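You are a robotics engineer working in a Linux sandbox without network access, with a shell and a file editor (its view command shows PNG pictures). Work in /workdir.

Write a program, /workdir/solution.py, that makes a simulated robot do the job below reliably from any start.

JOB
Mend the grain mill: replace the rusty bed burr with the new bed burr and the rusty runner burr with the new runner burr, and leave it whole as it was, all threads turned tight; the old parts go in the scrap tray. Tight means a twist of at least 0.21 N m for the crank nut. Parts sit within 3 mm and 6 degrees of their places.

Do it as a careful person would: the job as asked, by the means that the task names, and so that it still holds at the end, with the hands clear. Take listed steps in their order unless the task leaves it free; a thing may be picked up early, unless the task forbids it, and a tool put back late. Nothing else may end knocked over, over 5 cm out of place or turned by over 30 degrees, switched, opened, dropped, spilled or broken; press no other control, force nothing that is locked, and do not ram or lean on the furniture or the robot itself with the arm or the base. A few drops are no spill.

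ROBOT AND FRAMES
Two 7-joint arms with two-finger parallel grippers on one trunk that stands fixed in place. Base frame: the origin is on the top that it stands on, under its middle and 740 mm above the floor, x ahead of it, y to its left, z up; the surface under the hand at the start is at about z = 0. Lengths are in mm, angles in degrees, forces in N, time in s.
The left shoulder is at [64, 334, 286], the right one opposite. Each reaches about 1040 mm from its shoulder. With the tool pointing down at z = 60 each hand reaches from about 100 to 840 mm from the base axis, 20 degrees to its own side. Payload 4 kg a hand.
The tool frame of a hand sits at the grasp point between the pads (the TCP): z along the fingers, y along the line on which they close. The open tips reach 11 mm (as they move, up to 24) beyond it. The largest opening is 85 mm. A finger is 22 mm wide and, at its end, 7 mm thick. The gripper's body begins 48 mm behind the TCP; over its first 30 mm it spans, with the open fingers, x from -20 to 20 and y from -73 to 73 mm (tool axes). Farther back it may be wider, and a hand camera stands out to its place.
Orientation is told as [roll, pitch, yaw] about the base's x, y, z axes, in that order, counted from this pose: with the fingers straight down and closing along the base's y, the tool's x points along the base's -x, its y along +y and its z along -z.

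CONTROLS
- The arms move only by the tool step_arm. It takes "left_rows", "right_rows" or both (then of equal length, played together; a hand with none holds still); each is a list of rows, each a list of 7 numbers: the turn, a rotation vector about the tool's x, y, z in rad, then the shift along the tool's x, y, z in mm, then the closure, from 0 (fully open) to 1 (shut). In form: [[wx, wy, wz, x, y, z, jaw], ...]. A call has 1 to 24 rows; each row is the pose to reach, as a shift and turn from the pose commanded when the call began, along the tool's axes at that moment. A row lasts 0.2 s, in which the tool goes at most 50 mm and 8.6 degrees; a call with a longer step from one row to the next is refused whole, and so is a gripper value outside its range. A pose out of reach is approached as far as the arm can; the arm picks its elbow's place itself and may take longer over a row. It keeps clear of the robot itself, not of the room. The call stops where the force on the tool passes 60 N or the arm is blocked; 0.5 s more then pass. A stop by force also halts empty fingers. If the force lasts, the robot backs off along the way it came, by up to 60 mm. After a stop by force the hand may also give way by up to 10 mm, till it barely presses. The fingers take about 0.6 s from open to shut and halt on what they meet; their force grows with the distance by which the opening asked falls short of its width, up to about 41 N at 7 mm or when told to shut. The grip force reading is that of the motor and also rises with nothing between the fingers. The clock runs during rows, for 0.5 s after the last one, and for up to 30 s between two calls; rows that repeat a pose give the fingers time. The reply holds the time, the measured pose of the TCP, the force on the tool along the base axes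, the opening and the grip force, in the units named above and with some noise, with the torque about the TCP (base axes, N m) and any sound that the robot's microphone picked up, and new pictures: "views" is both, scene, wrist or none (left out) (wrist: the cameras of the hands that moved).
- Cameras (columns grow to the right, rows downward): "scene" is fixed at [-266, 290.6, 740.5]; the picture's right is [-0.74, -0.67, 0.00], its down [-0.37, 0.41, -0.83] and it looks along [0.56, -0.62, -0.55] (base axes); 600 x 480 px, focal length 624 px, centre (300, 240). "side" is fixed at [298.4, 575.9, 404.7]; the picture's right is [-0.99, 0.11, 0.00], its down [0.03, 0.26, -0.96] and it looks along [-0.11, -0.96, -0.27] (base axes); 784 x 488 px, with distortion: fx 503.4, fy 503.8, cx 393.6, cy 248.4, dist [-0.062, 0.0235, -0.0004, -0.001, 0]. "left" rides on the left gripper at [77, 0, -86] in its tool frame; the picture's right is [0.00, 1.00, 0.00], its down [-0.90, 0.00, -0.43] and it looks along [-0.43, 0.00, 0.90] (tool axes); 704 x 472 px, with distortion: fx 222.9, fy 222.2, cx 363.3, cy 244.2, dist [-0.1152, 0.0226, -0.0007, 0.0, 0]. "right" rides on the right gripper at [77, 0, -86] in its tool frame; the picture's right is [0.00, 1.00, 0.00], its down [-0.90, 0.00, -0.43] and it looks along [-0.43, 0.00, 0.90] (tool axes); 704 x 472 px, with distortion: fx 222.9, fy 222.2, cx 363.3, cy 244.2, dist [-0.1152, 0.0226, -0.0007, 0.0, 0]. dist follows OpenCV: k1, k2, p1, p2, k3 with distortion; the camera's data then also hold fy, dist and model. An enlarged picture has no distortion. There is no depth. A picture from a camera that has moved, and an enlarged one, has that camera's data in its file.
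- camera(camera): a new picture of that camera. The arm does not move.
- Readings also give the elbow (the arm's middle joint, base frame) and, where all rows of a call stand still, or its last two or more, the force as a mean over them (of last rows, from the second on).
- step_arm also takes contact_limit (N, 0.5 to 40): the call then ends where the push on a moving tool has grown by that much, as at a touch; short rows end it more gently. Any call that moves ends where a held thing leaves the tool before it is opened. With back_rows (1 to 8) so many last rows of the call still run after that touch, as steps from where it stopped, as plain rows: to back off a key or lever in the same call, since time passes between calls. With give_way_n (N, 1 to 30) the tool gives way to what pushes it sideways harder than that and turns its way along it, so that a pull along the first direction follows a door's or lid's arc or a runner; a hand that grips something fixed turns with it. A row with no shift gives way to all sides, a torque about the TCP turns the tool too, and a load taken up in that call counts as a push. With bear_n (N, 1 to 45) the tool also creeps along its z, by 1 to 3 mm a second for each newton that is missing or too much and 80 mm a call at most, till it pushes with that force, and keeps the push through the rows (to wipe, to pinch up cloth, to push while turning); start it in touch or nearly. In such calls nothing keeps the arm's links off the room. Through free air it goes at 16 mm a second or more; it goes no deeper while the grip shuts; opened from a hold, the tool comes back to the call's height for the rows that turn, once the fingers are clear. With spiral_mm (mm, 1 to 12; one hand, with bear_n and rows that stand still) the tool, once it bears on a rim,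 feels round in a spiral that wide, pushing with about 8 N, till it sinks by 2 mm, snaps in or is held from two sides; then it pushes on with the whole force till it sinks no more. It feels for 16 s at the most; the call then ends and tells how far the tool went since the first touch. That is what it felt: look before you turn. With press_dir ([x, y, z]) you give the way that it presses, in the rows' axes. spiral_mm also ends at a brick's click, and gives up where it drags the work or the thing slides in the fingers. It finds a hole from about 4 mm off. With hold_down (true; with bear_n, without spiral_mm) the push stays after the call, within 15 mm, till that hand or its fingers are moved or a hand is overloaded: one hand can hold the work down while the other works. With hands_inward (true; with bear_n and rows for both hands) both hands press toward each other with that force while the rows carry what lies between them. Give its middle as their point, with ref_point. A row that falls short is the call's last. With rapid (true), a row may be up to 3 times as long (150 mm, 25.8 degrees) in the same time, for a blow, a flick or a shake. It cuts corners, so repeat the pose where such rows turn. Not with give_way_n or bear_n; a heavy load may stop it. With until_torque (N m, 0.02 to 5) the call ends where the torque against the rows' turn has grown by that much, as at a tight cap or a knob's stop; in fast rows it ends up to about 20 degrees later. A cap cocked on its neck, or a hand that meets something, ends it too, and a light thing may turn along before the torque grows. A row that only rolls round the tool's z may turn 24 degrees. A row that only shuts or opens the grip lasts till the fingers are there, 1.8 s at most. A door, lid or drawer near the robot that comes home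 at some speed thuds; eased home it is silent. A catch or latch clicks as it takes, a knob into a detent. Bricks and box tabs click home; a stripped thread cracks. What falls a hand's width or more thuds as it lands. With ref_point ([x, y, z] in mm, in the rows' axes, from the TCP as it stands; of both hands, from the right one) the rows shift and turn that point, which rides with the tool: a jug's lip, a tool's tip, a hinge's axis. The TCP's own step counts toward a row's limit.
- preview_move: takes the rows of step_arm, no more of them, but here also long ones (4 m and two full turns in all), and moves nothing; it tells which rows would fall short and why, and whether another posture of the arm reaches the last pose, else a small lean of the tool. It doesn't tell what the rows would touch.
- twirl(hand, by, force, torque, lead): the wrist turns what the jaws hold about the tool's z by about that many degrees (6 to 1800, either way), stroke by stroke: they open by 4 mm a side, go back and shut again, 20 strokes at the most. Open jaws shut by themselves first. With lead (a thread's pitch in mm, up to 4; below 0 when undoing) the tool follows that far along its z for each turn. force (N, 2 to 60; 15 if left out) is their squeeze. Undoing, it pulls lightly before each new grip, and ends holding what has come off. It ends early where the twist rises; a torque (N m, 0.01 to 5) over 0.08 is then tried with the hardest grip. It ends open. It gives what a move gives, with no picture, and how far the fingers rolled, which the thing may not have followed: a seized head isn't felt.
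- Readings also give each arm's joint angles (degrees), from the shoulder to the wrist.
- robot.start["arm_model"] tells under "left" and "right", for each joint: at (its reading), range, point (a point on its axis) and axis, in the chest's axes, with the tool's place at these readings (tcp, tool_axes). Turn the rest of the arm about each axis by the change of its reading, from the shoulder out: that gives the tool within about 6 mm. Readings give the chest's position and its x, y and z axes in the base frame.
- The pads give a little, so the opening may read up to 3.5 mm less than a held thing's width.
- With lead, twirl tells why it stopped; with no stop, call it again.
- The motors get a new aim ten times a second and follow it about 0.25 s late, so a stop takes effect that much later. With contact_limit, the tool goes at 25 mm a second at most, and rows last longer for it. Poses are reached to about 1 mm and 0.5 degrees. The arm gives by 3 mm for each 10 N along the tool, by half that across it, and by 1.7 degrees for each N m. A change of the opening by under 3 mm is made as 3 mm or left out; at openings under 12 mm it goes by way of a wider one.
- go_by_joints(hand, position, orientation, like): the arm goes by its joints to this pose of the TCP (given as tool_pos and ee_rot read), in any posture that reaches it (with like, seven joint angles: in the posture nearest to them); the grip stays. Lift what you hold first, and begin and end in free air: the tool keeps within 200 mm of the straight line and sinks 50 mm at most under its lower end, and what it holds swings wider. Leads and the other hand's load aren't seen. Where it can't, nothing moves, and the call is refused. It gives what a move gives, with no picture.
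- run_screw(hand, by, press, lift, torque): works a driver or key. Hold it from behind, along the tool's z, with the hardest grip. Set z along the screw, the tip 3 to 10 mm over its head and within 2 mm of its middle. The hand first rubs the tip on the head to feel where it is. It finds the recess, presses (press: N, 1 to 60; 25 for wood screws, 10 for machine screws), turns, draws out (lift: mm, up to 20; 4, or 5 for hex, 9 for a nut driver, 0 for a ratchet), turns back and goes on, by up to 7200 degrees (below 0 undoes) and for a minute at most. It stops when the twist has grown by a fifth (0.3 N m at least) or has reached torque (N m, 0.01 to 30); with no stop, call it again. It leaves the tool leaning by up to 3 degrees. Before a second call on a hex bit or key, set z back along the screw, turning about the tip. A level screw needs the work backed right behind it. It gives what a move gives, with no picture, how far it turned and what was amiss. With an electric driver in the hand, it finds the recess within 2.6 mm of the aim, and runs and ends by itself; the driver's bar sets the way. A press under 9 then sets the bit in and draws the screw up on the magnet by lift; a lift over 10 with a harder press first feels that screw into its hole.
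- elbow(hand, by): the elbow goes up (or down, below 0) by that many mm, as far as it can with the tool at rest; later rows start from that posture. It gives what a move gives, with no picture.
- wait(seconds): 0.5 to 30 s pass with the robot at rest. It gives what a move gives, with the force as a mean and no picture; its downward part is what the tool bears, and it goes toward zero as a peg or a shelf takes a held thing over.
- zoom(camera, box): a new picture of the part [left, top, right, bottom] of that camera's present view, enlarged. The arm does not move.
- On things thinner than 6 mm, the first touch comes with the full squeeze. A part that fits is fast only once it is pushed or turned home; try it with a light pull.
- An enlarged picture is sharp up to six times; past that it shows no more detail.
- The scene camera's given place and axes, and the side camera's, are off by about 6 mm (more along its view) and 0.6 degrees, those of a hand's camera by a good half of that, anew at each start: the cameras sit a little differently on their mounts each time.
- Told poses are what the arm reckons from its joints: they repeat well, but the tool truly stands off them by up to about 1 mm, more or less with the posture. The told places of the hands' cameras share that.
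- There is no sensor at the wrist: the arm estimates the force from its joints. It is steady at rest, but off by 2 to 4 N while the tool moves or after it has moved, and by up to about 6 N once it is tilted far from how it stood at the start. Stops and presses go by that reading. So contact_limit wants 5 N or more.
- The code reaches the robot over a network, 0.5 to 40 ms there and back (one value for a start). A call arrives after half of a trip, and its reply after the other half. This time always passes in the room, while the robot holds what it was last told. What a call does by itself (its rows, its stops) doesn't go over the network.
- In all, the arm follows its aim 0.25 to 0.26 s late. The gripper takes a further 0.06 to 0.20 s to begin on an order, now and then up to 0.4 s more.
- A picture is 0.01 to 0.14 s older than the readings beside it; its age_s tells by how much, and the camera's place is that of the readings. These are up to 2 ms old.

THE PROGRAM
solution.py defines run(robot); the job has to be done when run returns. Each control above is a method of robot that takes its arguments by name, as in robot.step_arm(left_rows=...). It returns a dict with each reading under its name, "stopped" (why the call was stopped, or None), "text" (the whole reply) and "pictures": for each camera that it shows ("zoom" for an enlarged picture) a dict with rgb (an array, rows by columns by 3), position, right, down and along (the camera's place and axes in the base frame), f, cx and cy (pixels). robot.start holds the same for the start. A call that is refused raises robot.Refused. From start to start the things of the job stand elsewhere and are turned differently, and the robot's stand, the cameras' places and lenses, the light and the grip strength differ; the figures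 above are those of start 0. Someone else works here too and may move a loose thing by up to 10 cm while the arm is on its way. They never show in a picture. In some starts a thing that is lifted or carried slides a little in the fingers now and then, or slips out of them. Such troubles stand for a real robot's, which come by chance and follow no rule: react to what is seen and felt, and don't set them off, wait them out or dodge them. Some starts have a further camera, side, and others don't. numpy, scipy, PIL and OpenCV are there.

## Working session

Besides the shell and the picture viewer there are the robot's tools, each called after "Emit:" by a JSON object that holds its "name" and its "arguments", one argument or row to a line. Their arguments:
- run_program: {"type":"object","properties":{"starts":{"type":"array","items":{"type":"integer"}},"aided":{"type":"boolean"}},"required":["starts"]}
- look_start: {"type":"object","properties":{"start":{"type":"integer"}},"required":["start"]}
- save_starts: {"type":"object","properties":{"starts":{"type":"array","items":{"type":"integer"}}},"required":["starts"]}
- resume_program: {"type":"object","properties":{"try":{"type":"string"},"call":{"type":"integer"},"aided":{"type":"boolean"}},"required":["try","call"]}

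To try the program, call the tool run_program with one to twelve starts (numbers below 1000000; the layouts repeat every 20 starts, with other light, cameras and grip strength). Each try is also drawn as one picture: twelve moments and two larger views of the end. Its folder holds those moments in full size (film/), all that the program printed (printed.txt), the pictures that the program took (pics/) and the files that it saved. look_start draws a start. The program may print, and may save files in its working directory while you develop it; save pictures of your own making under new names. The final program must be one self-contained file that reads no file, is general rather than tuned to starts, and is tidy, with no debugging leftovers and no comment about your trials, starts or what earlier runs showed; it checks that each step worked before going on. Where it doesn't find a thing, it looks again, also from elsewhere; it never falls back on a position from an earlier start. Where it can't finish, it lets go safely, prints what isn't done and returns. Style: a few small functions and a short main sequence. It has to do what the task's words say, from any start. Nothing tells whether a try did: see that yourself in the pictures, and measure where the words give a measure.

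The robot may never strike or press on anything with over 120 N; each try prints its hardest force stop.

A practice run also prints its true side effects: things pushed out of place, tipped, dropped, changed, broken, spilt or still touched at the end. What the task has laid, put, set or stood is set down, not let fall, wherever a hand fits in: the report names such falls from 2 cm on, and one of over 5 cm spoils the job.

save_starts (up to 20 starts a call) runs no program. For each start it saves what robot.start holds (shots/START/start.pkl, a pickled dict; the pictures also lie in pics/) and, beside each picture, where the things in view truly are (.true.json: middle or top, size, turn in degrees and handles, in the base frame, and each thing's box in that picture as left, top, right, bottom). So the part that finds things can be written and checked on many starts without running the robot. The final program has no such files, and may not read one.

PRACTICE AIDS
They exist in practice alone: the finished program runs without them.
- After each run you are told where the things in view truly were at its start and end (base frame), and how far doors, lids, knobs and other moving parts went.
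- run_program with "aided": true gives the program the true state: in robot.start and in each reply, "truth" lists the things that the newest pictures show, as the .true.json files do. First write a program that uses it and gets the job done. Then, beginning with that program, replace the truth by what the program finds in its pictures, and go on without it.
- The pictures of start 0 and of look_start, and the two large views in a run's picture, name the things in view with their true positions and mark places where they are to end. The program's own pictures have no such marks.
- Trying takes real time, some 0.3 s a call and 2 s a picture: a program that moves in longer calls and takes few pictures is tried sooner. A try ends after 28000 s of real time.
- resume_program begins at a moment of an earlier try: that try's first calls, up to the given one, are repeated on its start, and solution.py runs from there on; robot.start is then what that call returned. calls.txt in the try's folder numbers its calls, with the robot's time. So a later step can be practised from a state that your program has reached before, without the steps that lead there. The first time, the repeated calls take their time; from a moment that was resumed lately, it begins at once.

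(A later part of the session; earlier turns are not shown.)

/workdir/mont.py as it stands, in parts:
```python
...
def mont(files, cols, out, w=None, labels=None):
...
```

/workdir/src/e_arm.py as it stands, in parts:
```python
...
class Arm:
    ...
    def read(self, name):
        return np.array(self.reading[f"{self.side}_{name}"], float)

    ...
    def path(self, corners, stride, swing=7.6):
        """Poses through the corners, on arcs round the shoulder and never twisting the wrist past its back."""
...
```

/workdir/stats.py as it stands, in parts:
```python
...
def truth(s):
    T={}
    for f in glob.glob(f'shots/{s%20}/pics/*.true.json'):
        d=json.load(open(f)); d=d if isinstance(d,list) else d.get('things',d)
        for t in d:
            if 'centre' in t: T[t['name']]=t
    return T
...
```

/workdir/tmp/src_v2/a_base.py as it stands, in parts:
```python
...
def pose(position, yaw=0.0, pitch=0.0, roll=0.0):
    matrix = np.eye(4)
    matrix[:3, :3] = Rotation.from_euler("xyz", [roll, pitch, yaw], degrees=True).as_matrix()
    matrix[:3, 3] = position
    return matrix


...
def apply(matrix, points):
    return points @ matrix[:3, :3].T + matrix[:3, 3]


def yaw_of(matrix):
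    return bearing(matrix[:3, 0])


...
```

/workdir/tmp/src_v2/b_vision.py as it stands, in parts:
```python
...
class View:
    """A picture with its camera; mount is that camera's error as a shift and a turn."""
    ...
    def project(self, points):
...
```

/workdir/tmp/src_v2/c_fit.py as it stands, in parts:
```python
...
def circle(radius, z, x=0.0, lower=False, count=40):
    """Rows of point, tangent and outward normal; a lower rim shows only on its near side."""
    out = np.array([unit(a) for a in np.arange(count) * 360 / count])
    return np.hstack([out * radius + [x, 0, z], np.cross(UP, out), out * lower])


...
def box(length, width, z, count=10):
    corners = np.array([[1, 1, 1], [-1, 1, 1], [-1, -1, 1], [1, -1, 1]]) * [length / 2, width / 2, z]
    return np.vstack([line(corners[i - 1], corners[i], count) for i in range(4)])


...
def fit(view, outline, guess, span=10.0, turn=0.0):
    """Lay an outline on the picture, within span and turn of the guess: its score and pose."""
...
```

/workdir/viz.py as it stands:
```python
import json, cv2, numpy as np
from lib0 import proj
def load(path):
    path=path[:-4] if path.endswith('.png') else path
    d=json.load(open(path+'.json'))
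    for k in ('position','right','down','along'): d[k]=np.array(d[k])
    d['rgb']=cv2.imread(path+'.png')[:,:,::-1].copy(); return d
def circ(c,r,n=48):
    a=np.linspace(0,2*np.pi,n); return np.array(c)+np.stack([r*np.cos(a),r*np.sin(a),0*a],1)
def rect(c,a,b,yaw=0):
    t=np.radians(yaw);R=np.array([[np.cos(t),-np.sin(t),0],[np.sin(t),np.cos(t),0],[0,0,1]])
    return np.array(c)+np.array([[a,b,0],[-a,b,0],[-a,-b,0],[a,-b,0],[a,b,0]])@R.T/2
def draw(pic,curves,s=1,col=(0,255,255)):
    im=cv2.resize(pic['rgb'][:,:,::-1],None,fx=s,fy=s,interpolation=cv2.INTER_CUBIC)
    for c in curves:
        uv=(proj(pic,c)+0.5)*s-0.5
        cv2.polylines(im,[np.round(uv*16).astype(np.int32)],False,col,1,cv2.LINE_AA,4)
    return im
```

```bash
cd /workdir && sed -n 196,282p runs/012_start103/log.txt | cut -c1-260; ls runs/012_start103 | head -20
```

```text
  #132 [1352] t283.0 l step_ 2 contact_limit=8 p [339.0, 77.3, 115.9] r [0.4, 27.2, 90.2] F [-0.5, -0.4, -2.4] Tz 0.41 w 74.5 gf 0.0 q [17, 23, -4, 130, -58, 28, 120]  
  #133 [1358] t284.3 l step_ 2  p [339.5, 77.6, 116.0] r [0.3, 27.2, 90.1] F [1.4, 0.4, -2.7] Tz 0.33 w 58.1 gf 32.2 q [17, 23, -4, 130, -58, 27, 120]  
  #134 [1367] t286.1 l step_ 6  p [338.4, 77.8, 224.1] r [0.4, 27.1, 90.1] F [-1.4, 1.2, -3.7] Tz 0.25 w 58.1 gf 32.5 q [22, 8, 1, 121, -36, 46, 93]  
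preview 5 every row is in reach
travel room 20 via [274]
  #136 [1387] t289.9 l step_ 12  p [380.8, -125.1, 153.0] r [0.3, 27.3, 90.5] F [-2.0, 0.9, -2.8] Tz 0.25 w 58.1 gf 32.3 q [43, 31, 0, 101, -37, 32, 74]  
tray again 0.66 (380.0 -250.0 0.0 y90.0 l0.0)
preview 3 every row is in reach
travel room 20 via [78]
  #139 [1406] t292.9 l step_ 5  p [380.1, -168.3, 58.3] r [-0.1, 27.0, 90.2] F [-0.8, 1.3, -2.1] Tz 0.46 w 58.1 gf 32.2 q [43, 44, -6, 99, -40, 20, 78]  
sight rusty bed burr 0.50 (379.0 -175.6 34.3 y0.4 l0.4) TRUE (380.0 -176.0 34.0 y-90 l0)
      pic #140 mount [-1.67, 0.76, 0.51]
  #141 [1432] t297.3 l step_ 8 contact_limit=6 p [380.3, -169.6, 28.2] r [0.4, 27.0, 90.5] F [-3.2, 1.1, -0.7] Tz 0.46 w 58.1 gf 32.3 q [41, 48, -10, 99, -41, 16, 80] stopped in row 8 (left hand): the force on the tool changed by as much as was asked; the c 
set down at (380.2 -176.1 4.2 y0.1 l0.2)
  #142 [1438] t298.6 l step_ 2  p [380.3, -168.5, 28.2] r [0.4, 27.0, 90.5] F [-3.1, 1.1, -0.5] Tz 0.48 w 74.1 gf 0.0 q [41, 48, -10, 99, -41, 16, 80]  
  #143 [1445] t300.7 l step_ 4  p [380.0, -169.4, 98.0] r [0.4, 27.0, 90.4] F [-1.9, 1.2, -0.3] Tz 0.3 w 74.1 gf 0.1 q [45, 40, -3, 97, -37, 26, 73]  
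sight rusty bed burr 0.69 (378.9 -175.9 4.0 y0.4 l0.0) TRUE (380.0 -177.0 4.0 y-90 l0)
      pic #144 mount [-1.66, 0.76, 0.52]
===== mount new bed burr after call 144 t 300.7
plan new bed burr left take 23.5 leave 28.0 [-53. 157.  24.  -6. -28.   0.] [ -1. 592.  24.  71. -28.   0.]
preview 15 every row is in reach
travel room 20 via [148, 244]
  #146 [1480] t309.2 l step_ 20  p [154.4, 205.0, 102.5] r [0.1, -28.0, 120.8] F [-0.4, 0.5, 0.5] Tz -0.12 w 74.1 gf 0.2 q [73, 26, 23, 132, -7, 51, 15]  
sight new bed burr 0.59 (151.0 208.1 0.0 y31.2 l0.0) TRUE (152.0 208.0 0.0 y-58 l0)
      pic #147 mount [-1.44, -0.83, 0.93]
  #148 [1500] t313.3 l step_ 1  p [154.6, 202.5, 103.6] r [0.1, -27.9, 121.2] F [-1.1, 0.1, -0.1] Tz -0.2 w 74.1 gf 0.0 q [73, 26, 23, 132, -7, 51, 15]  
  #149 [1513] t317.1 l step_ 16 contact_limit=8 p [153.6, 202.7, 24.1] r [0.1, -28.0, 121.2] F [-1.0, 0.2, 0.6] Tz -0.09 w 74.1 gf 0.0 q [69, 40, 18, 134, -15, 35, 21]  
  #150 [1519] t318.4 l step_ 2  p [153.8, 202.5, 24.3] r [0.1, -27.9, 121.2] F [0.0, 0.0, 1.3] Tz -0.05 w 58.1 gf 34.2 q [69, 40, 18, 134, -15, 35, 21]  
  #151 [1523] t319.3 l step_ 2  p [154.7, 201.8, 54.6] r [0.1, -27.9, 121.2] F [-2.3, 2.5, -1.9] Tz -0.27 w 58.1 gf 33.3 q [71, 34, 20, 133, -12, 41, 19]  
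travel room 20 via [195, 334]
  #152 [1551] t325.7 l step_ 22  p [499.5, 181.2, 296.1] r [-0.1, -27.9, -145.3] F [-2.3, 1.2, -2.9] Tz 0.29 w 58.1 gf 34.0 q [28, 41, 46, 63, -39, 111, -23]  
  #153 [1567] t329.0 l step_ 14  p [637.8, 275.5, 135.0] r [0.1, -27.9, -109.9] F [-1.8, 1.9, -1.6] Tz 0.36 w 58.1 gf 34.1 q [6, 57, 34, 59, -49, 91, -43]  
spot wood 1.00
travel room 20 via []
  #155 [1576] t330.4 l step_ 4  p [652.1, 315.5, 54.1] r [0.2, -27.9, -109.8] F [-0.3, 1.6, -0.8] Tz 0.23 w 58.1 gf 34.0 q [2, 65, 33, 56, -51, 87, -38]  
sight new bed burr 0.46 (650.3 312.9 29.8 y160.8 l0.1) TRUE (650.0 310.0 30.0 y71 l0)
      pic #156 mount [1.55, -0.59, 0.92]
  #157 [1606] t336.3 l step_ 8 contact_limit=6 p [652.8, 316.1, 24.1] r [0.0, -27.9, -109.8] F [-2.2, 1.6, -0.9] Tz 0.59 w 58.1 gf 33.8 q [1, 68, 32, 56, -52, 85, -37] stopped in row 8 (left hand): the force on the tool changed by as much as was asked; the c 
set down at (650.7 310.2 -0.2 y160.2 l0.1)
  #158 [1611] t337.6 l step_ 2  p [652.8, 316.1, 24.1] r [0.0, -27.9, -110.3] F [-1.7, 1.1, -0.1] Tz 0.56 w 74.1 gf 0.0 q [1, 68, 32, 55, -51, 85, -36]  
  #159 [1616] t338.9 l step_ 4  p [652.0, 316.2, 94.8] r [0.1, -27.8, -110.3] F [-1.9, 1.4, -1.0] Tz 0.18 w 74.1 gf 0.1 q [1, 62, 32, 54, -49, 91, -40]  
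sight new bed burr 0.63 (649.7 311.8 0.0 y161.0 l0.0) TRUE (650.0 310.0 0.0 y70 l0)
      pic #160 mount [1.55, -0.61, 0.92]
plan new bed burr left take 27.7 leave 18.5 [ -2. 584.  24. -17.  27.   0.] [-42. 376. 116. -48.  27.   0.]
preview 13 every row is in reach
travel room 20 via [115, 124]
  #162 [1644] t346.4 l step_ 18  p [644.2, 313.7, 103.2] r [-0.2, 27.1, 161.3] F [-0.8, -0.3, -2.0] Tz 0.12 w 74.1 gf 0.0 q [-4, 36, -1, 103, -33, 16, 52]  
sight new bed burr 0.67 (649.2 310.3 0.0 y160.7 l0.0) TRUE (650.0 310.0 0.0 y70 l0)
      pic #163 mount [-1.26, -1.33, 0.5]
  #164 [1661] t350.3 l step_ 1  p [643.3, 312.5, 104.3] r [0.1, 26.7, 160.6] F [-0.4, -1.2, -2.0] Tz 0.26 w 74.1 gf 0.1 q [-5, 36, -1, 103, -32, 17, 52]  
  #165 [1675] t354.2 l step_ 17 contact_limit=8 p [643.4, 312.1, 23.5] r [0.1, 27.4, 160.5] F [-1.5, -2.3, -0.9] Tz 0.42 w 74.1 gf 0.0 q [-12, 47, -13, 105, -33, 3, 58]  
  #166 [1680] t355.5 l step_ 2  p [643.1, 312.1, 23.3] r [0.1, 27.3, 160.5] F [-1.7, -2.0, -0.8] Tz 0.44 w 58.1 gf 34.2 q [-12, 47, -13, 105, -33, 3, 58]  
  #167 [1685] t356.7 l step_ 2  p [643.4, 311.7, 53.4] r [0.1, 27.3, 160.5] F [-1.6, -1.0, -1.5] Tz 0.19 w 48.0 gf 0.0 q [-10, 43, -9, 105, -33, 8, 56] stopped in row 2 (left hand): the held thing left the tool; the commanded pose is now the  
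LOST the new bed burr slipped out of the fingers
  #168 [1689] t358.0 l step_ 2  p [643.3, 311.7, 53.3] r [0.1, 27.3, 160.5] F [-1.6, -1.1, -1.5] Tz 0.18 w 74.1 gf 0.1 q [-10, 43, -9, 105, -33, 8, 56]  
EXTRA #170 [('mill leaflet', [579.0, -13.0, 133.0], -86.0, 0), ('new runner burr', [320.0, 261.0, 34.0], 21.0, 0), ('crank nut', [230.0, -79.0, 8.0], 171.0, 0), ('mill crank', [171.0, -170.0, 20.0], -39.0, 0), ('mill hopper', [411.0, 219.0, 39.0], -81.0, 0), (
travel room 20 via [143]
  #171 [1703] t361.2 l step_ 9  p [604.3, 313.3, 248.9] r [0.0, -0.2, 178.0] F [0.7, -0.1, 0.5] Tz 0.14 w 74.1 gf 0.0 q [15, 35, 25, 69, -14, 78, 11]  
EXTRA #173 [('mill leaflet', [579.0, -13.0, 133.0], -86.0, 0), ('new runner burr', [320.0, 261.0, 34.0], 21.0, 0), ('crank nut', [230.0, -79.0, 8.0], 171.0, 0), ('mill crank', [171.0, -170.0, 20.0], -39.0, 0), ('mill hopper', [411.0, 219.0, 39.0], -81.0, 0), (
DROPPED new bed burr {'name': 'new bed burr', 'centre': [651.0, 306.0, 6.0], 'size': [58.0, 58.0, 12.0], 'yaw': 70.0, 'tilt': 0, 'foot_top_z': [0.0, 12.0]}
travel room 20 via []
  #174 [1712] t362.8 l step_ 1  p [610.7, 308.2, 251.1] r [-0.1, 0.4, 178.0] F [-0.9, 0.8, -1.2] Tz 0.15 w 74.1 gf 0.1 q [15, 36, 25, 68, -14, 78, 10]  
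  wide #175
  zoom #176
  #177 [1719] t363.8 l step_ 2  p [608.3, 237.8, 251.7] r [-0.2, 0.4, 178.0] F [-1.1, 1.3, 0.7] Tz 0.05 w 74.1 gf 0.0 q [22, 36, 24, 66, -14, 78, 2]  
  wide #178
  zoom #179
travel room 20 via [302]
  #180 [1734] t367.1 l step_ 13  p [308.2, 99.4, 251.2] r [0.2, 0.1, 136.7] F [-1.3, 0.9, 0.6] Tz 0.13 w 74.1 gf 0.0 q [50, 7, 9, 109, -1, 63, 2]  
sight new bed burr 0.22 (338.9 70.4 92.0 y-0.9 l0.0) TRUE (651.0 306.0 0.0 y70 l0)
      pic #181 mount [-1.47, -0.89, 0.81]
search new bed burr 0.82 (647.5 307.5 0.0 y0.0 l0.0)
sight new bed burr 0.53 (646.8 305.5 0.0 y-19.4 l0.0) TRUE (651.0 306.0 0.0 y70 l0)
      pic #183 mount [-1.47, -0.9, 0.81]
plan new bed burr left take 27.7 leave 18.5 [ -2. 581.  24. -17.  27.   0.] [-42. 376. 116. -48.  27.  -0.]
preview 14 every row is in reach
travel room 20 via [301, 244]
  #185 [1778] t378.3 l step_ 21  p [640.3, 309.4, 103.3] r [0.1, 27.1, 160.7] F [-1.5, 0.7, -1.5] Tz 0.15 w 74.1 gf 0.1 q [-1, 36, 3, 104, -43, 18, 61]  
sight new bed burr 0.69 (650.2 306.9 0.0 y-19.2 l0.0) TRUE (651.0 306.0 0.0 y70 l0)
      pic #186 mount [-1.28, -1.31, 0.51]
  #187 [1792] t381.9 l step_ 1  p [644.3, 308.4, 103.5] r [-0.2, 26.9, 160.9] F [-1.2, -1.5, -1.3] Tz 0.17 w 74.1 gf 0.1 q [0, 36, 5, 103, -42, 18, 60]  
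  #188 [1804] t385.6 l step_ 16 contact_limit=8 p [643.9, 308.4, 23.2] r [-0.2, 26.8, 161.0] F [-0.5, -2.1, -1.2] Tz 0.36 w 74.1 gf 0.0 q [-9, 46, -9, 105, -45, 4, 68]  
  #189 [1809] t386.9 l step_ 2  p [643.9, 308.5, 24.9] r [0.2, 27.1, 161.2] F [-1.1, -1.8, 0.4] Tz 0.25 w 58.1 gf 33.9 q [-10, 46, -10, 105, -45, 4, 68]  
  #190 [1813] t387.9 l step_ 2  p [644.1, 308.3, 54.1] r [0.3, 27.0, 161.2] F [-0.7, -0.9, -3.3] Tz 0.15 w 58.1 gf 34.5 q [-5, 42, -3, 105, -49, 10, 69]  
preview 7 every row is in reach
travel room 20 via [254, 314]
  #192 [1835] t393.1 l step_ 22  p [358.7, 123.6, 309.2] r [0.2, 26.8, 94.6] F [-1.0, 1.4, -2.9] Tz 0.3 w 58.1 gf 34.8 q [13, 0, 0, 111, -29, 62, 85]  
bare.png
calls.txt
film
film.png
log.txt
o021.jpg
o022.jpg
o074.jpg
o078.jpg
o081.jpg
o089.jpg
o093.jpg
o097.jpg
o106.jpg
o110.jpg
o114.jpg
o122.jpg
o126.jpg
o129.jpg
o140.jpg
```

View /workdir/runs/012_start106/film.png

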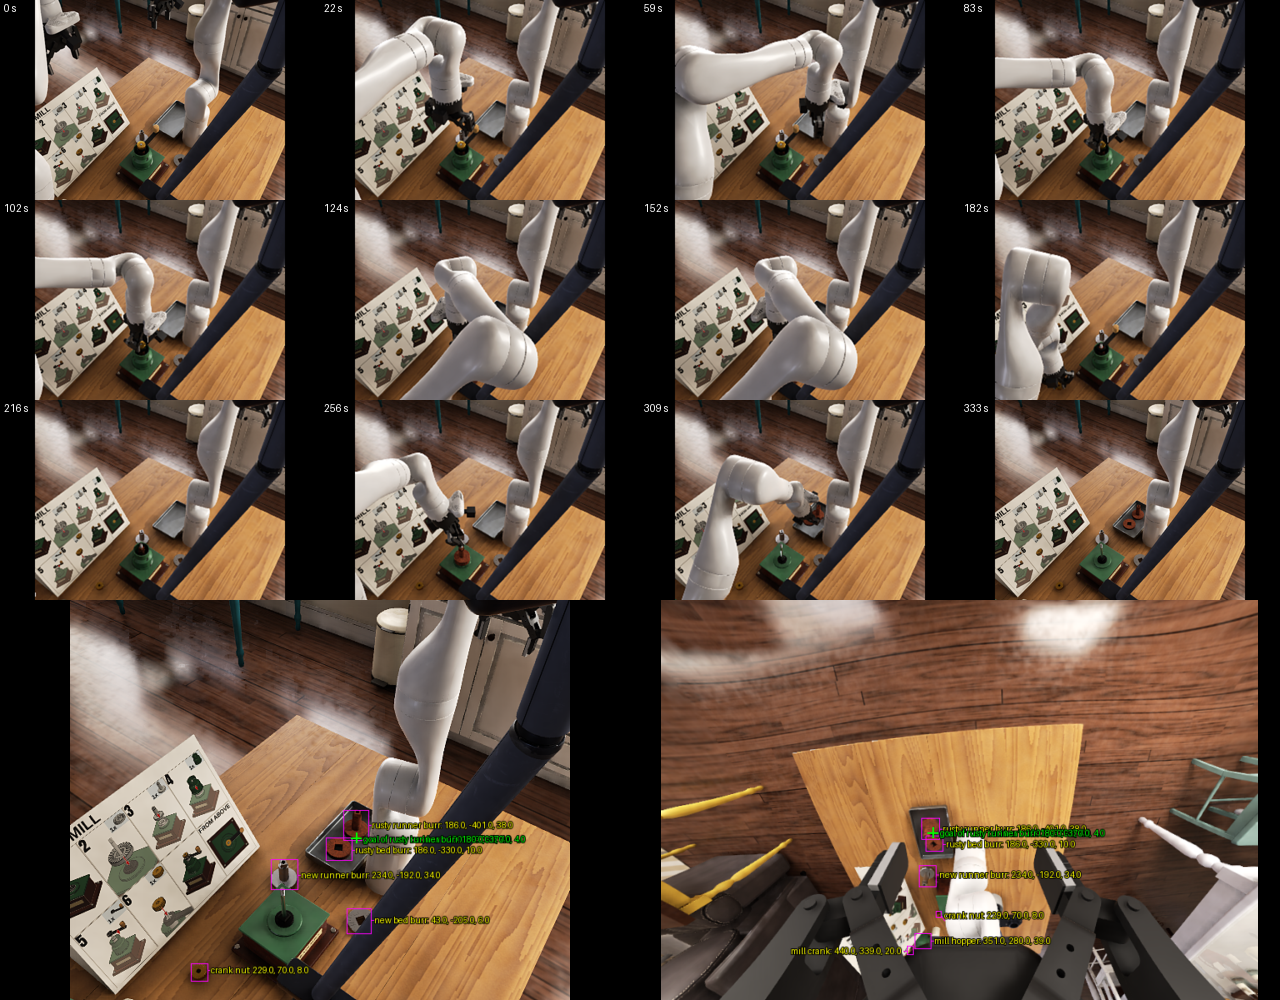

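```bash
cd /workdir && for s in 109 117 102; do echo == $s; sed -n '/===== unscrew/,/===== take_off crank nut/p' runs/012_start$s/log.txt | grep "step_ 9" | sed 's/.* t\([0-9.]*\) l.* r \(\[[^]]*\]\).*Tz \([^ ]*\) w \([^ ]*\).* q \(\[[^]]*\]\).*/\1 \2 Tz \3 w \4 \5/' | awk 'NR<9||NR>18'; done; python3 - <<'EOF'
from stats import truth
import numpy as np
for k in range(20):
    T=truth(k); print(k, 'mill',T['mill hopper']['centre'][:2], 'bed',T.get('new bed burr',{}).get('centre'),'runner',T.get('new runner burr',{}).get('centre'), 'leaf', T.get('mill leaflet',{}).get('centre'))
EOF
```

```text
== 109
87.0 [0.2, -0.3, -146.0] Tz -0.13 w 28.6 [111, 44, 80, 97, -45, 78, -57]
91.3 [-0.1, 0.3, 14.0] Tz 0.1 w 39.4 [24, 46, -75, 93, 45, 76, 58]
95.6 [0.1, -0.1, -146.1] Tz 0.05 w 28.9 [111, 44, 80, 96, -45, 78, -57]
99.9 [-0.1, 0.4, 13.7] Tz 0.11 w 38.8 [24, 46, -74, 93, 45, 76, 59]
104.4 [0.3, -0.4, -146.3] Tz 0.01 w 28.9 [111, 44, 80, 97, -45, 78, -57]
108.7 [-0.2, 0.2, 13.9] Tz 0.04 w 38.8 [24, 46, -75, 93, 45, 76, 58]
113.2 [0.2, -0.6, -146.3] Tz 0.06 w 28.6 [111, 44, 80, 97, -45, 78, -56]
117.7 [-0.1, 0.1, 13.7] Tz 0.08 w 39.1 [24, 46, -75, 93, 45, 76, 59]
167.2 [0.2, -0.5, -146.3] Tz 0.09 w 27.9 [111, 43, 80, 96, -44, 78, -57]
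171.4 [0.0, 0.3, 13.9] Tz -0.02 w 39.1 [24, 45, -75, 93, 45, 77, 59]
175.7 [-0.1, -0.1, -146.2] Tz 0.09 w 28.9 [111, 43, 80, 96, -44, 78, -57]
== 117
85.3 [0.3, 0.1, -148.4] Tz -0.1 w 28.1 [108, 47, 75, 87, -46, 80, -61]
91.0 [-0.4, 0.1, 10.8] Tz 0.12 w 39.6 [31, 54, -79, 84, 53, 84, 58]
96.2 [0.1, 0.4, -147.9] Tz 0.06 w 28.8 [108, 47, 75, 87, -46, 80, -61]
101.3 [0.3, 0.0, 10.3] Tz 0.02 w 38.9 [32, 54, -79, 83, 53, 85, 59]
105.7 [0.1, 0.1, -149.2] Tz -0.05 w 28.8 [107, 47, 75, 87, -46, 81, -60]
110.7 [0.3, -0.1, 11.1] Tz 0.14 w 38.9 [32, 54, -78, 83, 53, 85, 58]
115.0 [0.1, 0.0, -148.6] Tz -0.02 w 28.1 [107, 47, 75, 87, -46, 81, -60]
120.1 [0.1, -0.1, 10.9] Tz 0.05 w 39.2 [31, 54, -78, 83, 53, 84, 58]
171.9 [0.0, 0.4, -148.3] Tz 0.14 w 28.1 [108, 47, 76, 86, -46, 81, -61]
176.9 [0.0, -0.1, 10.1] Tz 0.09 w 39.2 [31, 53, -79, 83, 52, 85, 60]
181.7 [0.1, 0.5, -147.7] Tz 0.06 w 28.4 [108, 47, 76, 86, -46, 82, -62]
== 102
82.5 [0.5, -0.1, -150.8] Tz 0.21 w 28.0 [104, 51, 74, 77, -49, 85, -63]
86.8 [-0.2, -0.2, 9.2] Tz 0.19 w 39.2 [38, 58, -78, 74, 56, 88, 62]
91.0 [0.4, -0.1, -150.8] Tz 0.2 w 28.8 [104, 51, 74, 77, -49, 85, -63]
95.9 [0.0, -0.1, 9.8] Tz 0.11 w 38.7 [38, 58, -78, 73, 56, 88, 61]
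100.0 [0.6, 0.2, -150.1] Tz 0.14 w 28.8 [105, 51, 74, 77, -49, 85, -64]
105.0 [-0.4, -0.3, 9.4] Tz 0.28 w 38.7 [38, 58, -78, 74, 56, 88, 61]
109.0 [0.6, -0.2, -150.7] Tz 0.08 w 28.0 [104, 51, 74, 77, -49, 85, -63]
113.5 [-0.3, -0.1, 9.6] Tz 0.19 w 39.2 [38, 58, -78, 73, 56, 88, 61]
163.8 [0.5, 0.0, -150.6] Tz 0.2 w 28.0 [105, 51, 74, 76, -49, 86, -64]
168.1 [-0.2, -0.1, 9.6] Tz 0.19 w 39.2 [38, 57, -78, 73, 56, 89, 61]
173.1 [0.5, -0.1, -150.3] Tz 0.31 w 28.8 [104, 51, 74, 76, -49, 86, -64]
0 mill [190.0, -180.0] bed [305.0, -182.0, 6.0] runner [311.0, -84.0, 34.0] leaf [475.0, -85.0, 133.0]
1 mill [290.0, -130.0] bed [157.0, 74.0, 6.0] runner [339.0, 32.0, 34.0] leaf [593.0, -85.0, 133.0]
2 mill [240.0, -180.0] bed [104.0, -111.0, 6.0] runner [355.0, -53.0, 34.0] leaf None
3 mill [340.0, 70.0] bed [152.0, 208.0, 6.0] runner [320.0, 261.0, 34.0] leaf [579.0, -13.0, 133.0]
4 mill [190.0, -130.0] bed [9.0, -130.0, 6.0] runner [237.0, 37.0, 34.0] leaf [469.0, -257.0, 133.0]
5 mill [190.0, -180.0] bed [214.0, -25.0, 6.0] runner [33.0, -121.0, 34.0] leaf [479.0, -185.0, 133.0]
6 mill [140.0, -80.0] bed [43.0, -205.0, 6.0] runner [234.0, -192.0, 34.0] leaf [426.0, -17.0, 133.0]
7 mill [240.0, -130.0] bed [209.0, 154.0, 6.0] runner [363.0, -14.0, 34.0] leaf [564.0, -152.0, 133.0]
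8 mill [140.0, -30.0] bed [69.0, 142.0, 6.0] runner [262.0, 114.0, 34.0] leaf [425.0, -139.0, 133.0]
9 mill [240.0, -80.0] bed [156.0, 249.0, 6.0] runner [292.0, 77.0, 34.0] leaf [462.0, -72.0, 133.0]
10 mill [240.0, -180.0] bed [301.0, -46.0, 6.0] runner [237.0, 106.0, 34.0] leaf [553.0, -103.0, 133.0]
11 mill [340.0, 70.0] bed [163.0, 293.0, 6.0] runner [409.0, 211.0, 34.0] leaf [607.0, -46.0, 133.0]
12 mill [290.0, -130.0] bed [154.0, 90.0, 6.0] runner [373.0, 27.0, 34.0] leaf [557.0, -136.0, 133.0]
13 mill [190.0, -80.0] bed [106.0, 87.0, 6.0] runner [274.0, 69.0, 34.0] leaf [505.0, 44.0, 133.0]
14 mill [240.0, -30.0] bed [249.0, 198.0, 6.0] runner [369.0, 132.0, 34.0] leaf [500.0, -146.0, 133.0]
15 mill [240.0, -130.0] bed [238.0, 116.0, 6.0] runner [157.0, 26.0, 34.0] leaf [481.0, -212.0, 133.0]
16 mill [340.0, 70.0] bed [180.0, 225.0, 6.0] runner [441.0, 264.0, 34.0] leaf [610.0, 46.0, 133.0]
17 mill [240.0, -130.0] bed [207.0, 81.0, 6.0] runner [103.0, -22.0, 34.0] leaf [525.0, -231.0, 133.0]
18 mill [290.0, -130.0] bed [174.0, 11.0, 6.0] runner [388.0, 31.0, 34.0] leaf [577.0, -53.0, 133.0]
19 mill [340.0, -30.0] bed [282.0, 278.0, 6.0] runner [215.0, 111.0, 34.0] leaf [605.0, -64.0, 133.0]
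```

```bash
cd /workdir && grep -n "zoom #\|wide #" runs/012_start105/log.txt runs/012_start109/log.txt | head; ls runs/012_start105/pics | sed -n 1,200p | tr '\n' ' '; cat viz.py mont.py build.py
```

```text
runs/012_start105/log.txt:264:  wide #178
runs/012_start105/log.txt:265:  zoom #179
runs/012_start105/log.txt:267:  wide #181
runs/012_start105/log.txt:268:  zoom #182
runs/012_start109/log.txt:103:  wide #77
runs/012_start109/log.txt:104:  zoom #78
runs/012_start109/log.txt:106:  wide #80
runs/012_start109/log.txt:107:  zoom #81
runs/012_start109/log.txt:127:  wide #96
runs/012_start109/log.txt:128:  zoom #97
000_left.json 000_left.png 000_right.json 000_right.png 000_scene.json 000_scene.png 000_side.json 000_side.png 005_left.json 005_left.png 008_left.json 008_left.png 009_zoom.json 009_zoom.png 011_left.json 011_left.png 012_zoom.json 012_zoom.png 015_left.json 015_left.png 016_zoom.json 016_zoom.png 018_left.json 018_left.png 019_zoom.json 019_zoom.png 022_left.json 022_left.png 023_zoom.json 023_zoom.png 026_left.json 026_left.png 027_zoom.json 027_zoom.png 028_zoom.json 028_zoom.png 090_left.json 090_left.png 092_zoom.json 092_zoom.png 097_zoom.json 097_zoom.png 101_zoom.json 101_zoom.png 108_left.json 108_left.png 110_zoom.json 110_zoom.png 114_zoom.json 114_zoom.png 118_zoom.json 118_zoom.png 125_left.json 125_left.png 127_zoom.json 127_zoom.png 131_zoom.json 131_zoom.png 135_zoom.json 135_zoom.png 142_left.json 142_left.png 144_zoom.json 144_zoom.png 148_zoom.json 148_zoom.png 152_zoom.json 152_zoom.png 161_left.json 161_left.png 164_zoom.json 164_zoom.png 168_zoom.json 168_zoom.png 173_zoom.json 173_zoom.png 181_zoom.json 181_zoom.png 182_zoom.json 182_zoom.png 185_zoom.json 185_zoom.png 190_zoom.json 190_zoom.png 193_zoom.json 193_zoom.png 196_zoom.json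 196_zoom.png 204_left.json 204_left.png 205_scene.json 205_scene.png 207_left.json 207_left.png 208_scene.json 208_scene.png 210_left.json 210_left.png 211_zoom.json 211_zoom.png 213_left.json 213_left.png 214_zoom.json 214_zoom.png 217_zoom.json 217_zoom.png 218_left.json 218_left.png 219_zoom.json 219_zoom.png 220_zoom.json 220_zoom.png 222_left.json 222_left.png 223_zoom.json 223_zoom.png 224_zoom.json 224_zoom.png 227_left.json 227_left.png 228_zoom.json 228_zoom.png 229_zoom.json 229_zoom.png 231_left.json 231_left.png 232_zoom.json 232_zoom.png 233_zoom.json 233_zoom.png 236_left.json 236_left.png 237_zoom.json 237_zoom.png 238_zoom.json 238_zoom.png 240_left.json 240_left.png 241_zoom.json 241_zoom.png 242_zoom.json 242_zoom.png 243_left.json 243_left.png 244_scene.json 244_scene.png import json, cv2, numpy as np
from lib0 import proj
def load(path):
    path=path[:-4] if path.endswith('.png') else path
    d=json.load(open(path+'.json'))
    for k in ('position','right','down','along'): d[k]=np.array(d[k])
    d['rgb']=cv2.imread(path+'.png')[:,:,::-1].copy(); return d
def circ(c,r,n=48):
    a=np.linspace(0,2*np.pi,n); return np.array(c)+np.stack([r*np.cos(a),r*np.sin(a),0*a],1)
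def rect(c,a,b,yaw=0):
    t=np.radians(yaw);R=np.array([[np.cos(t),-np.sin(t),0],[np.sin(t),np.cos(t),0],[0,0,1]])
    return np.array(c)+np.array([[a,b,0],[-a,b,0],[-a,-b,0],[a,-b,0],[a,b,0]])@R.T/2
def draw(pic,curves,s=1,col=(0,255,255)):
    im=cv2.resize(pic['rgb'][:,:,::-1],None,fx=s,fy=s,interpolation=cv2.INTER_CUBIC)
    for c in curves:
        uv=(proj(pic,c)+0.5)*s-0.5
        cv2.polylines(im,[np.round(uv*16).astype(np.int32)],False,col,1,cv2.LINE_AA,4)
    return im
import sys, cv2, numpy as np
def mont(files, cols, out, w=None, labels=None):
    ims=[cv2.imread(f) if isinstance(f,str) else f for f in files]
    if w: ims=[cv2.resize(i,(w,int(i.shape[0]*w/i.shape[1])),interpolation=cv2.INTER_AREA) for i in ims]
    H=max(i.shape[0] for i in ims); W=max(i.shape[1] for i in ims)
    rows=(len(ims)+cols-1)//cols
    M=np.zeros((rows*H,cols*W,3),np.uint8)
    for k,i in enumerate(ims):
        i=i.copy()
        if labels: cv2.putText(i,str(labels[k]),(5,20),0,0.7,(0,0,255),2)
        M[k//cols*H:k//cols*H+i.shape[0],k%cols*W:k%cols*W+i.shape[1]]=i
    cv2.imwrite(out,M)
if __name__=='__main__':
    out=sys.argv[1]; cols=int(sys.argv[2]); w=int(sys.argv[3]) or None
    fs=sys.argv[4:]
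    mont(fs,cols,out,w,[f.split('/')[-1][:-4] for f in fs])
import sys,glob,re
dev=len(sys.argv)>1
out=''
for f in sorted(glob.glob('src/[a-y]_*.py')):
    if f.endswith('_dev.py') and not dev: continue
    out+=open(f).read().rstrip('\n')+'\n\n\n'
if not dev: out=''.join(l for l in out.splitlines(True) if not l.rstrip().endswith('# DEV'))
out=out.rstrip('\n')+'\n'
if len(sys.argv)>2: out+='\n'+open(sys.argv[2]).read()
open('solution.py','w').write(out)
compile(out,'solution.py','exec'); print(len(out.splitlines()),'lines')
```

```bash
cd /workdir && python3 mont.py tmp/m.png 2 700 runs/012_start105/pics/210_left.png runs/012_start105/pics/211_zoom.png $(ls runs/012_start109/pics/*left.png | sed -n '10p') $(ls runs/012_start109/pics/* | grep zoom.png | sed -n '10p'); ls runs/012_start109/pics/ | grep png | tr '\n' ' '
```

```text
000_left.png 000_right.png 000_scene.png 000_side.png 005_left.png 008_left.png 009_zoom.png 011_left.png 012_zoom.png 015_left.png 016_zoom.png 018_left.png 019_zoom.png 022_left.png 023_zoom.png 026_left.png 027_zoom.png 028_zoom.png 089_left.png 090_scene.png 093_left.png 094_scene.png 096_left.png 097_zoom.png 099_left.png 100_zoom.png 102_zoom.png 110_left.png 111_scene.png 113_left.png 114_scene.png 116_left.png 117_zoom.png 119_left.png 120_zoom.png 122_zoom.png 123_left.png 124_zoom.png 125_zoom.png 127_left.png 128_zoom.png 129_zoom.png 131_left.png 132_zoom.png 135_left.png 137_left.png 138_zoom.png 139_zoom.png 141_left.png 142_zoom.png 143_left.png 144_scene.png 
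```

View /workdir/tmp/m.png

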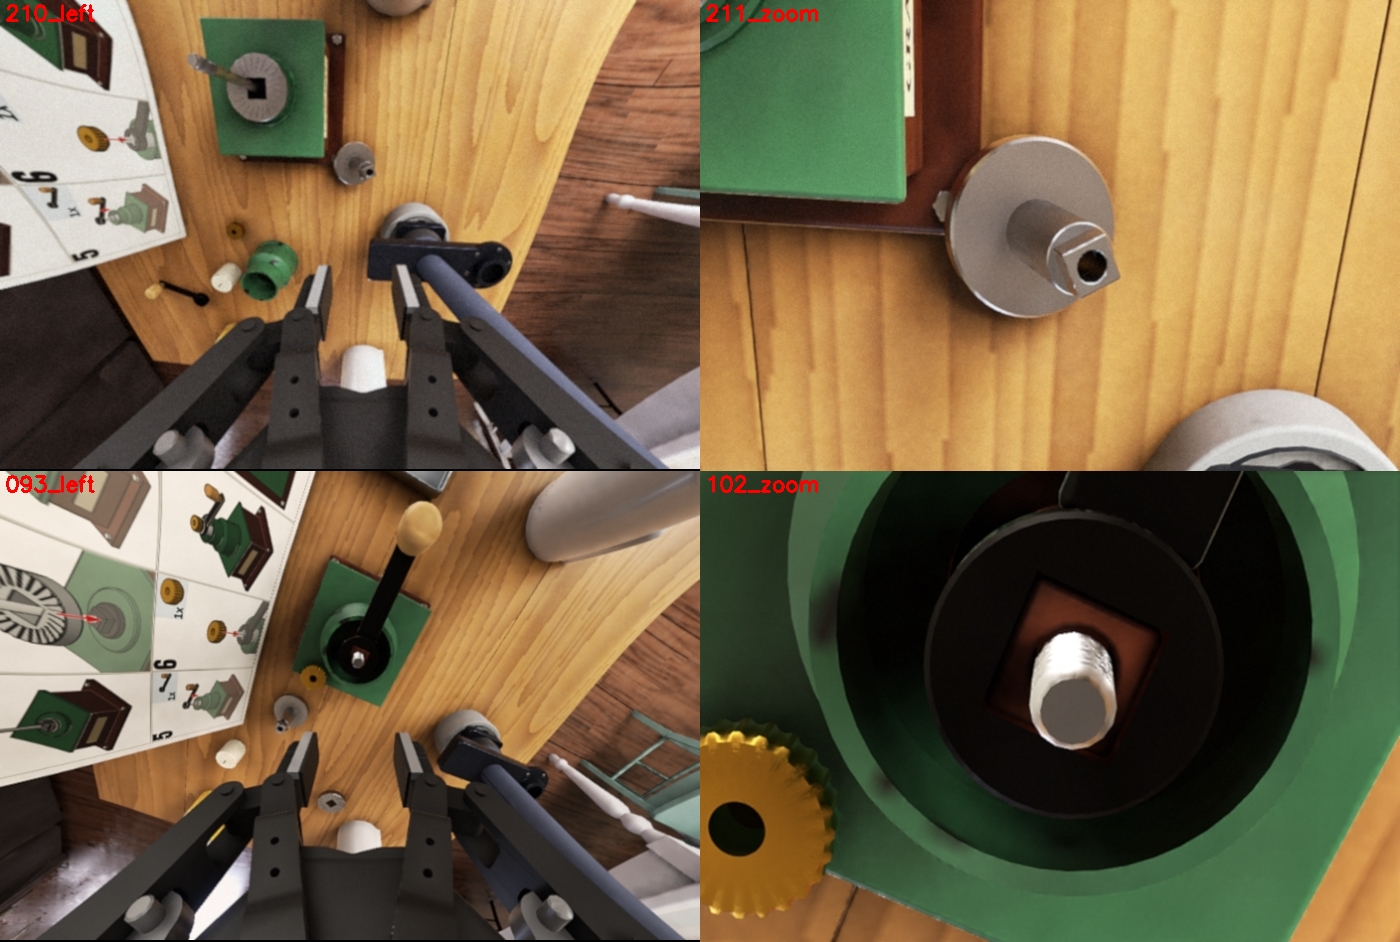

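```bash
cd /workdir && cat > tl.py <<'EOF'
# helpers for offline tests: load the sources without running anything
import sys,os,glob,re,pickle,time
sys.path.insert(0,'/workdir')
from viz import load
from stats import truth
os.makedirs('/workdir/tmp/off',exist_ok=True)
_src=''.join(open(f).read()+'\n\n' for f in sorted(glob.glob('/workdir/src/[a-y]_*.py')))
os.chdir('/workdir/tmp/off'); exec(_src); os.chdir('/workdir')
np.set_printoptions(suppress=True,precision=2,linewidth=200)
def mount_of(d):
    return pickle.load(open(sorted(glob.glob(d+'/state_*.pkl'))[0],'rb'))['mount']
def over(view,outline,where,col=(255,255,0),im=None):
    im=view.rgb[:,:,::-1].copy() if im is None else im
    for u in view.project(apply(where,outline[:,:3])): cv2.circle(im,tuple(int(x) for x in np.round(np.clip(u,-99,9999)*16)),20,col,-1,cv2.LINE_AA,4)
    return im
EOF
cat > t_tray.py <<'EOF'
from tl import *
from mont import mont
ims=[]
for d in sorted(glob.glob('runs/012_start*')):
    s=int(d.split('start')[1]); T=truth(s%20); M=np.array(T['mill hopper']['centre'])*[1,1,0]; tray=pose(M+[40,-290,0],90); mt=mount_of(d)
    for f in sorted(glob.glob(d+'/pics/*_left.png')):
        p=load(f)
        if abs(p['position'][1]-tray[1,3])<160 and p['position'][2]<290 and abs(p['position'][0]-tray[0,3])<120:
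            v=View(p,mt); t=time.time(); out=[]
            for off,yw in (([0,0,0],0),([70,-60,0],10),([-30,80,0],-8)):
                sc,w=fit(v,box(199,119,22,20),pose(tray[:3,3]+off,90+yw),105,15); out.append('%.2f %s %.0f'%(sc,(w-tray)[:2,3].round(),yaw_of(w)))
            print(s,f[-12:],out,'%.1fs'%(time.time()-t)); ims.append(over(v,box(199,119,22,20),w))
mont(ims[:12],4,'tmp/m.png',450)
EOF
python3 t_tray.py
```

```text
102 164_left.png ['0.54 [0. 3.] 88', '0.54 [1. 2.] 88', '0.57 [2. 2.] 89'] 9.8s
103 165_left.png ['0.57 [1. 3.] 90', '0.58 [1. 2.] 90', '0.57 [0. 2.] 90'] 9.2s
104 127_left.png ['0.34 [-0.  0.] 89', '0.34 [0. 2.] 92', '0.34 [0. 1.] 90'] 9.6s
105 161_left.png ['0.60 [3. 1.] 90', '0.61 [3. 1.] 90', '0.60 [2. 1.] 90'] 9.6s
106 179_left.png ['0.63 [0. 1.] 90', '0.63 [0. 1.] 90', '0.63 [-1.  1.] 90'] 8.8s
107 164_left.png ['0.62 [ 3. -1.] 90', '0.62 [ 3. -1.] 91', '0.62 [ 2. -1.] 91'] 9.5s
108 129_left.png ['0.36 [ 2. -1.] 90', '0.37 [ 2. -1.] 90', '0.34 [ -3. 198.] 92'] 8.5s
108 165_left.png ['0.63 [2. 0.] 90', '0.62 [2. 1.] 90', '0.62 [1. 1.] 90'] 8.7s
111 163_left.png ['0.57 [3. 1.] 90', '0.57 [3. 1.] 90', '0.57 [2. 1.] 90'] 9.2s
112 166_left.png ['0.57 [0. 4.] 90', '0.56 [0. 4.] 90', '0.56 [2. 4.] 90'] 10.5s
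113 093_left.png ['0.39 [2. 0.] 90', '0.39 [2. 1.] 90', '0.39 [2. 1.] 90'] 10.2s
113 164_left.png ['0.59 [1. 1.] 91', '0.60 [1. 1.] 91', '0.62 [2. 2.] 90'] 9.5s
113 185_left.png ['0.19 [111. 108.] 90', '0.08 [127.  58.] 101', '0.08 [ 85. 106.] 69'] 11.9s
117 167_left.png ['0.57 [1. 0.] 90', '0.57 [1. 1.] 90', '0.60 [2. 1.] 90'] 8.2s
```

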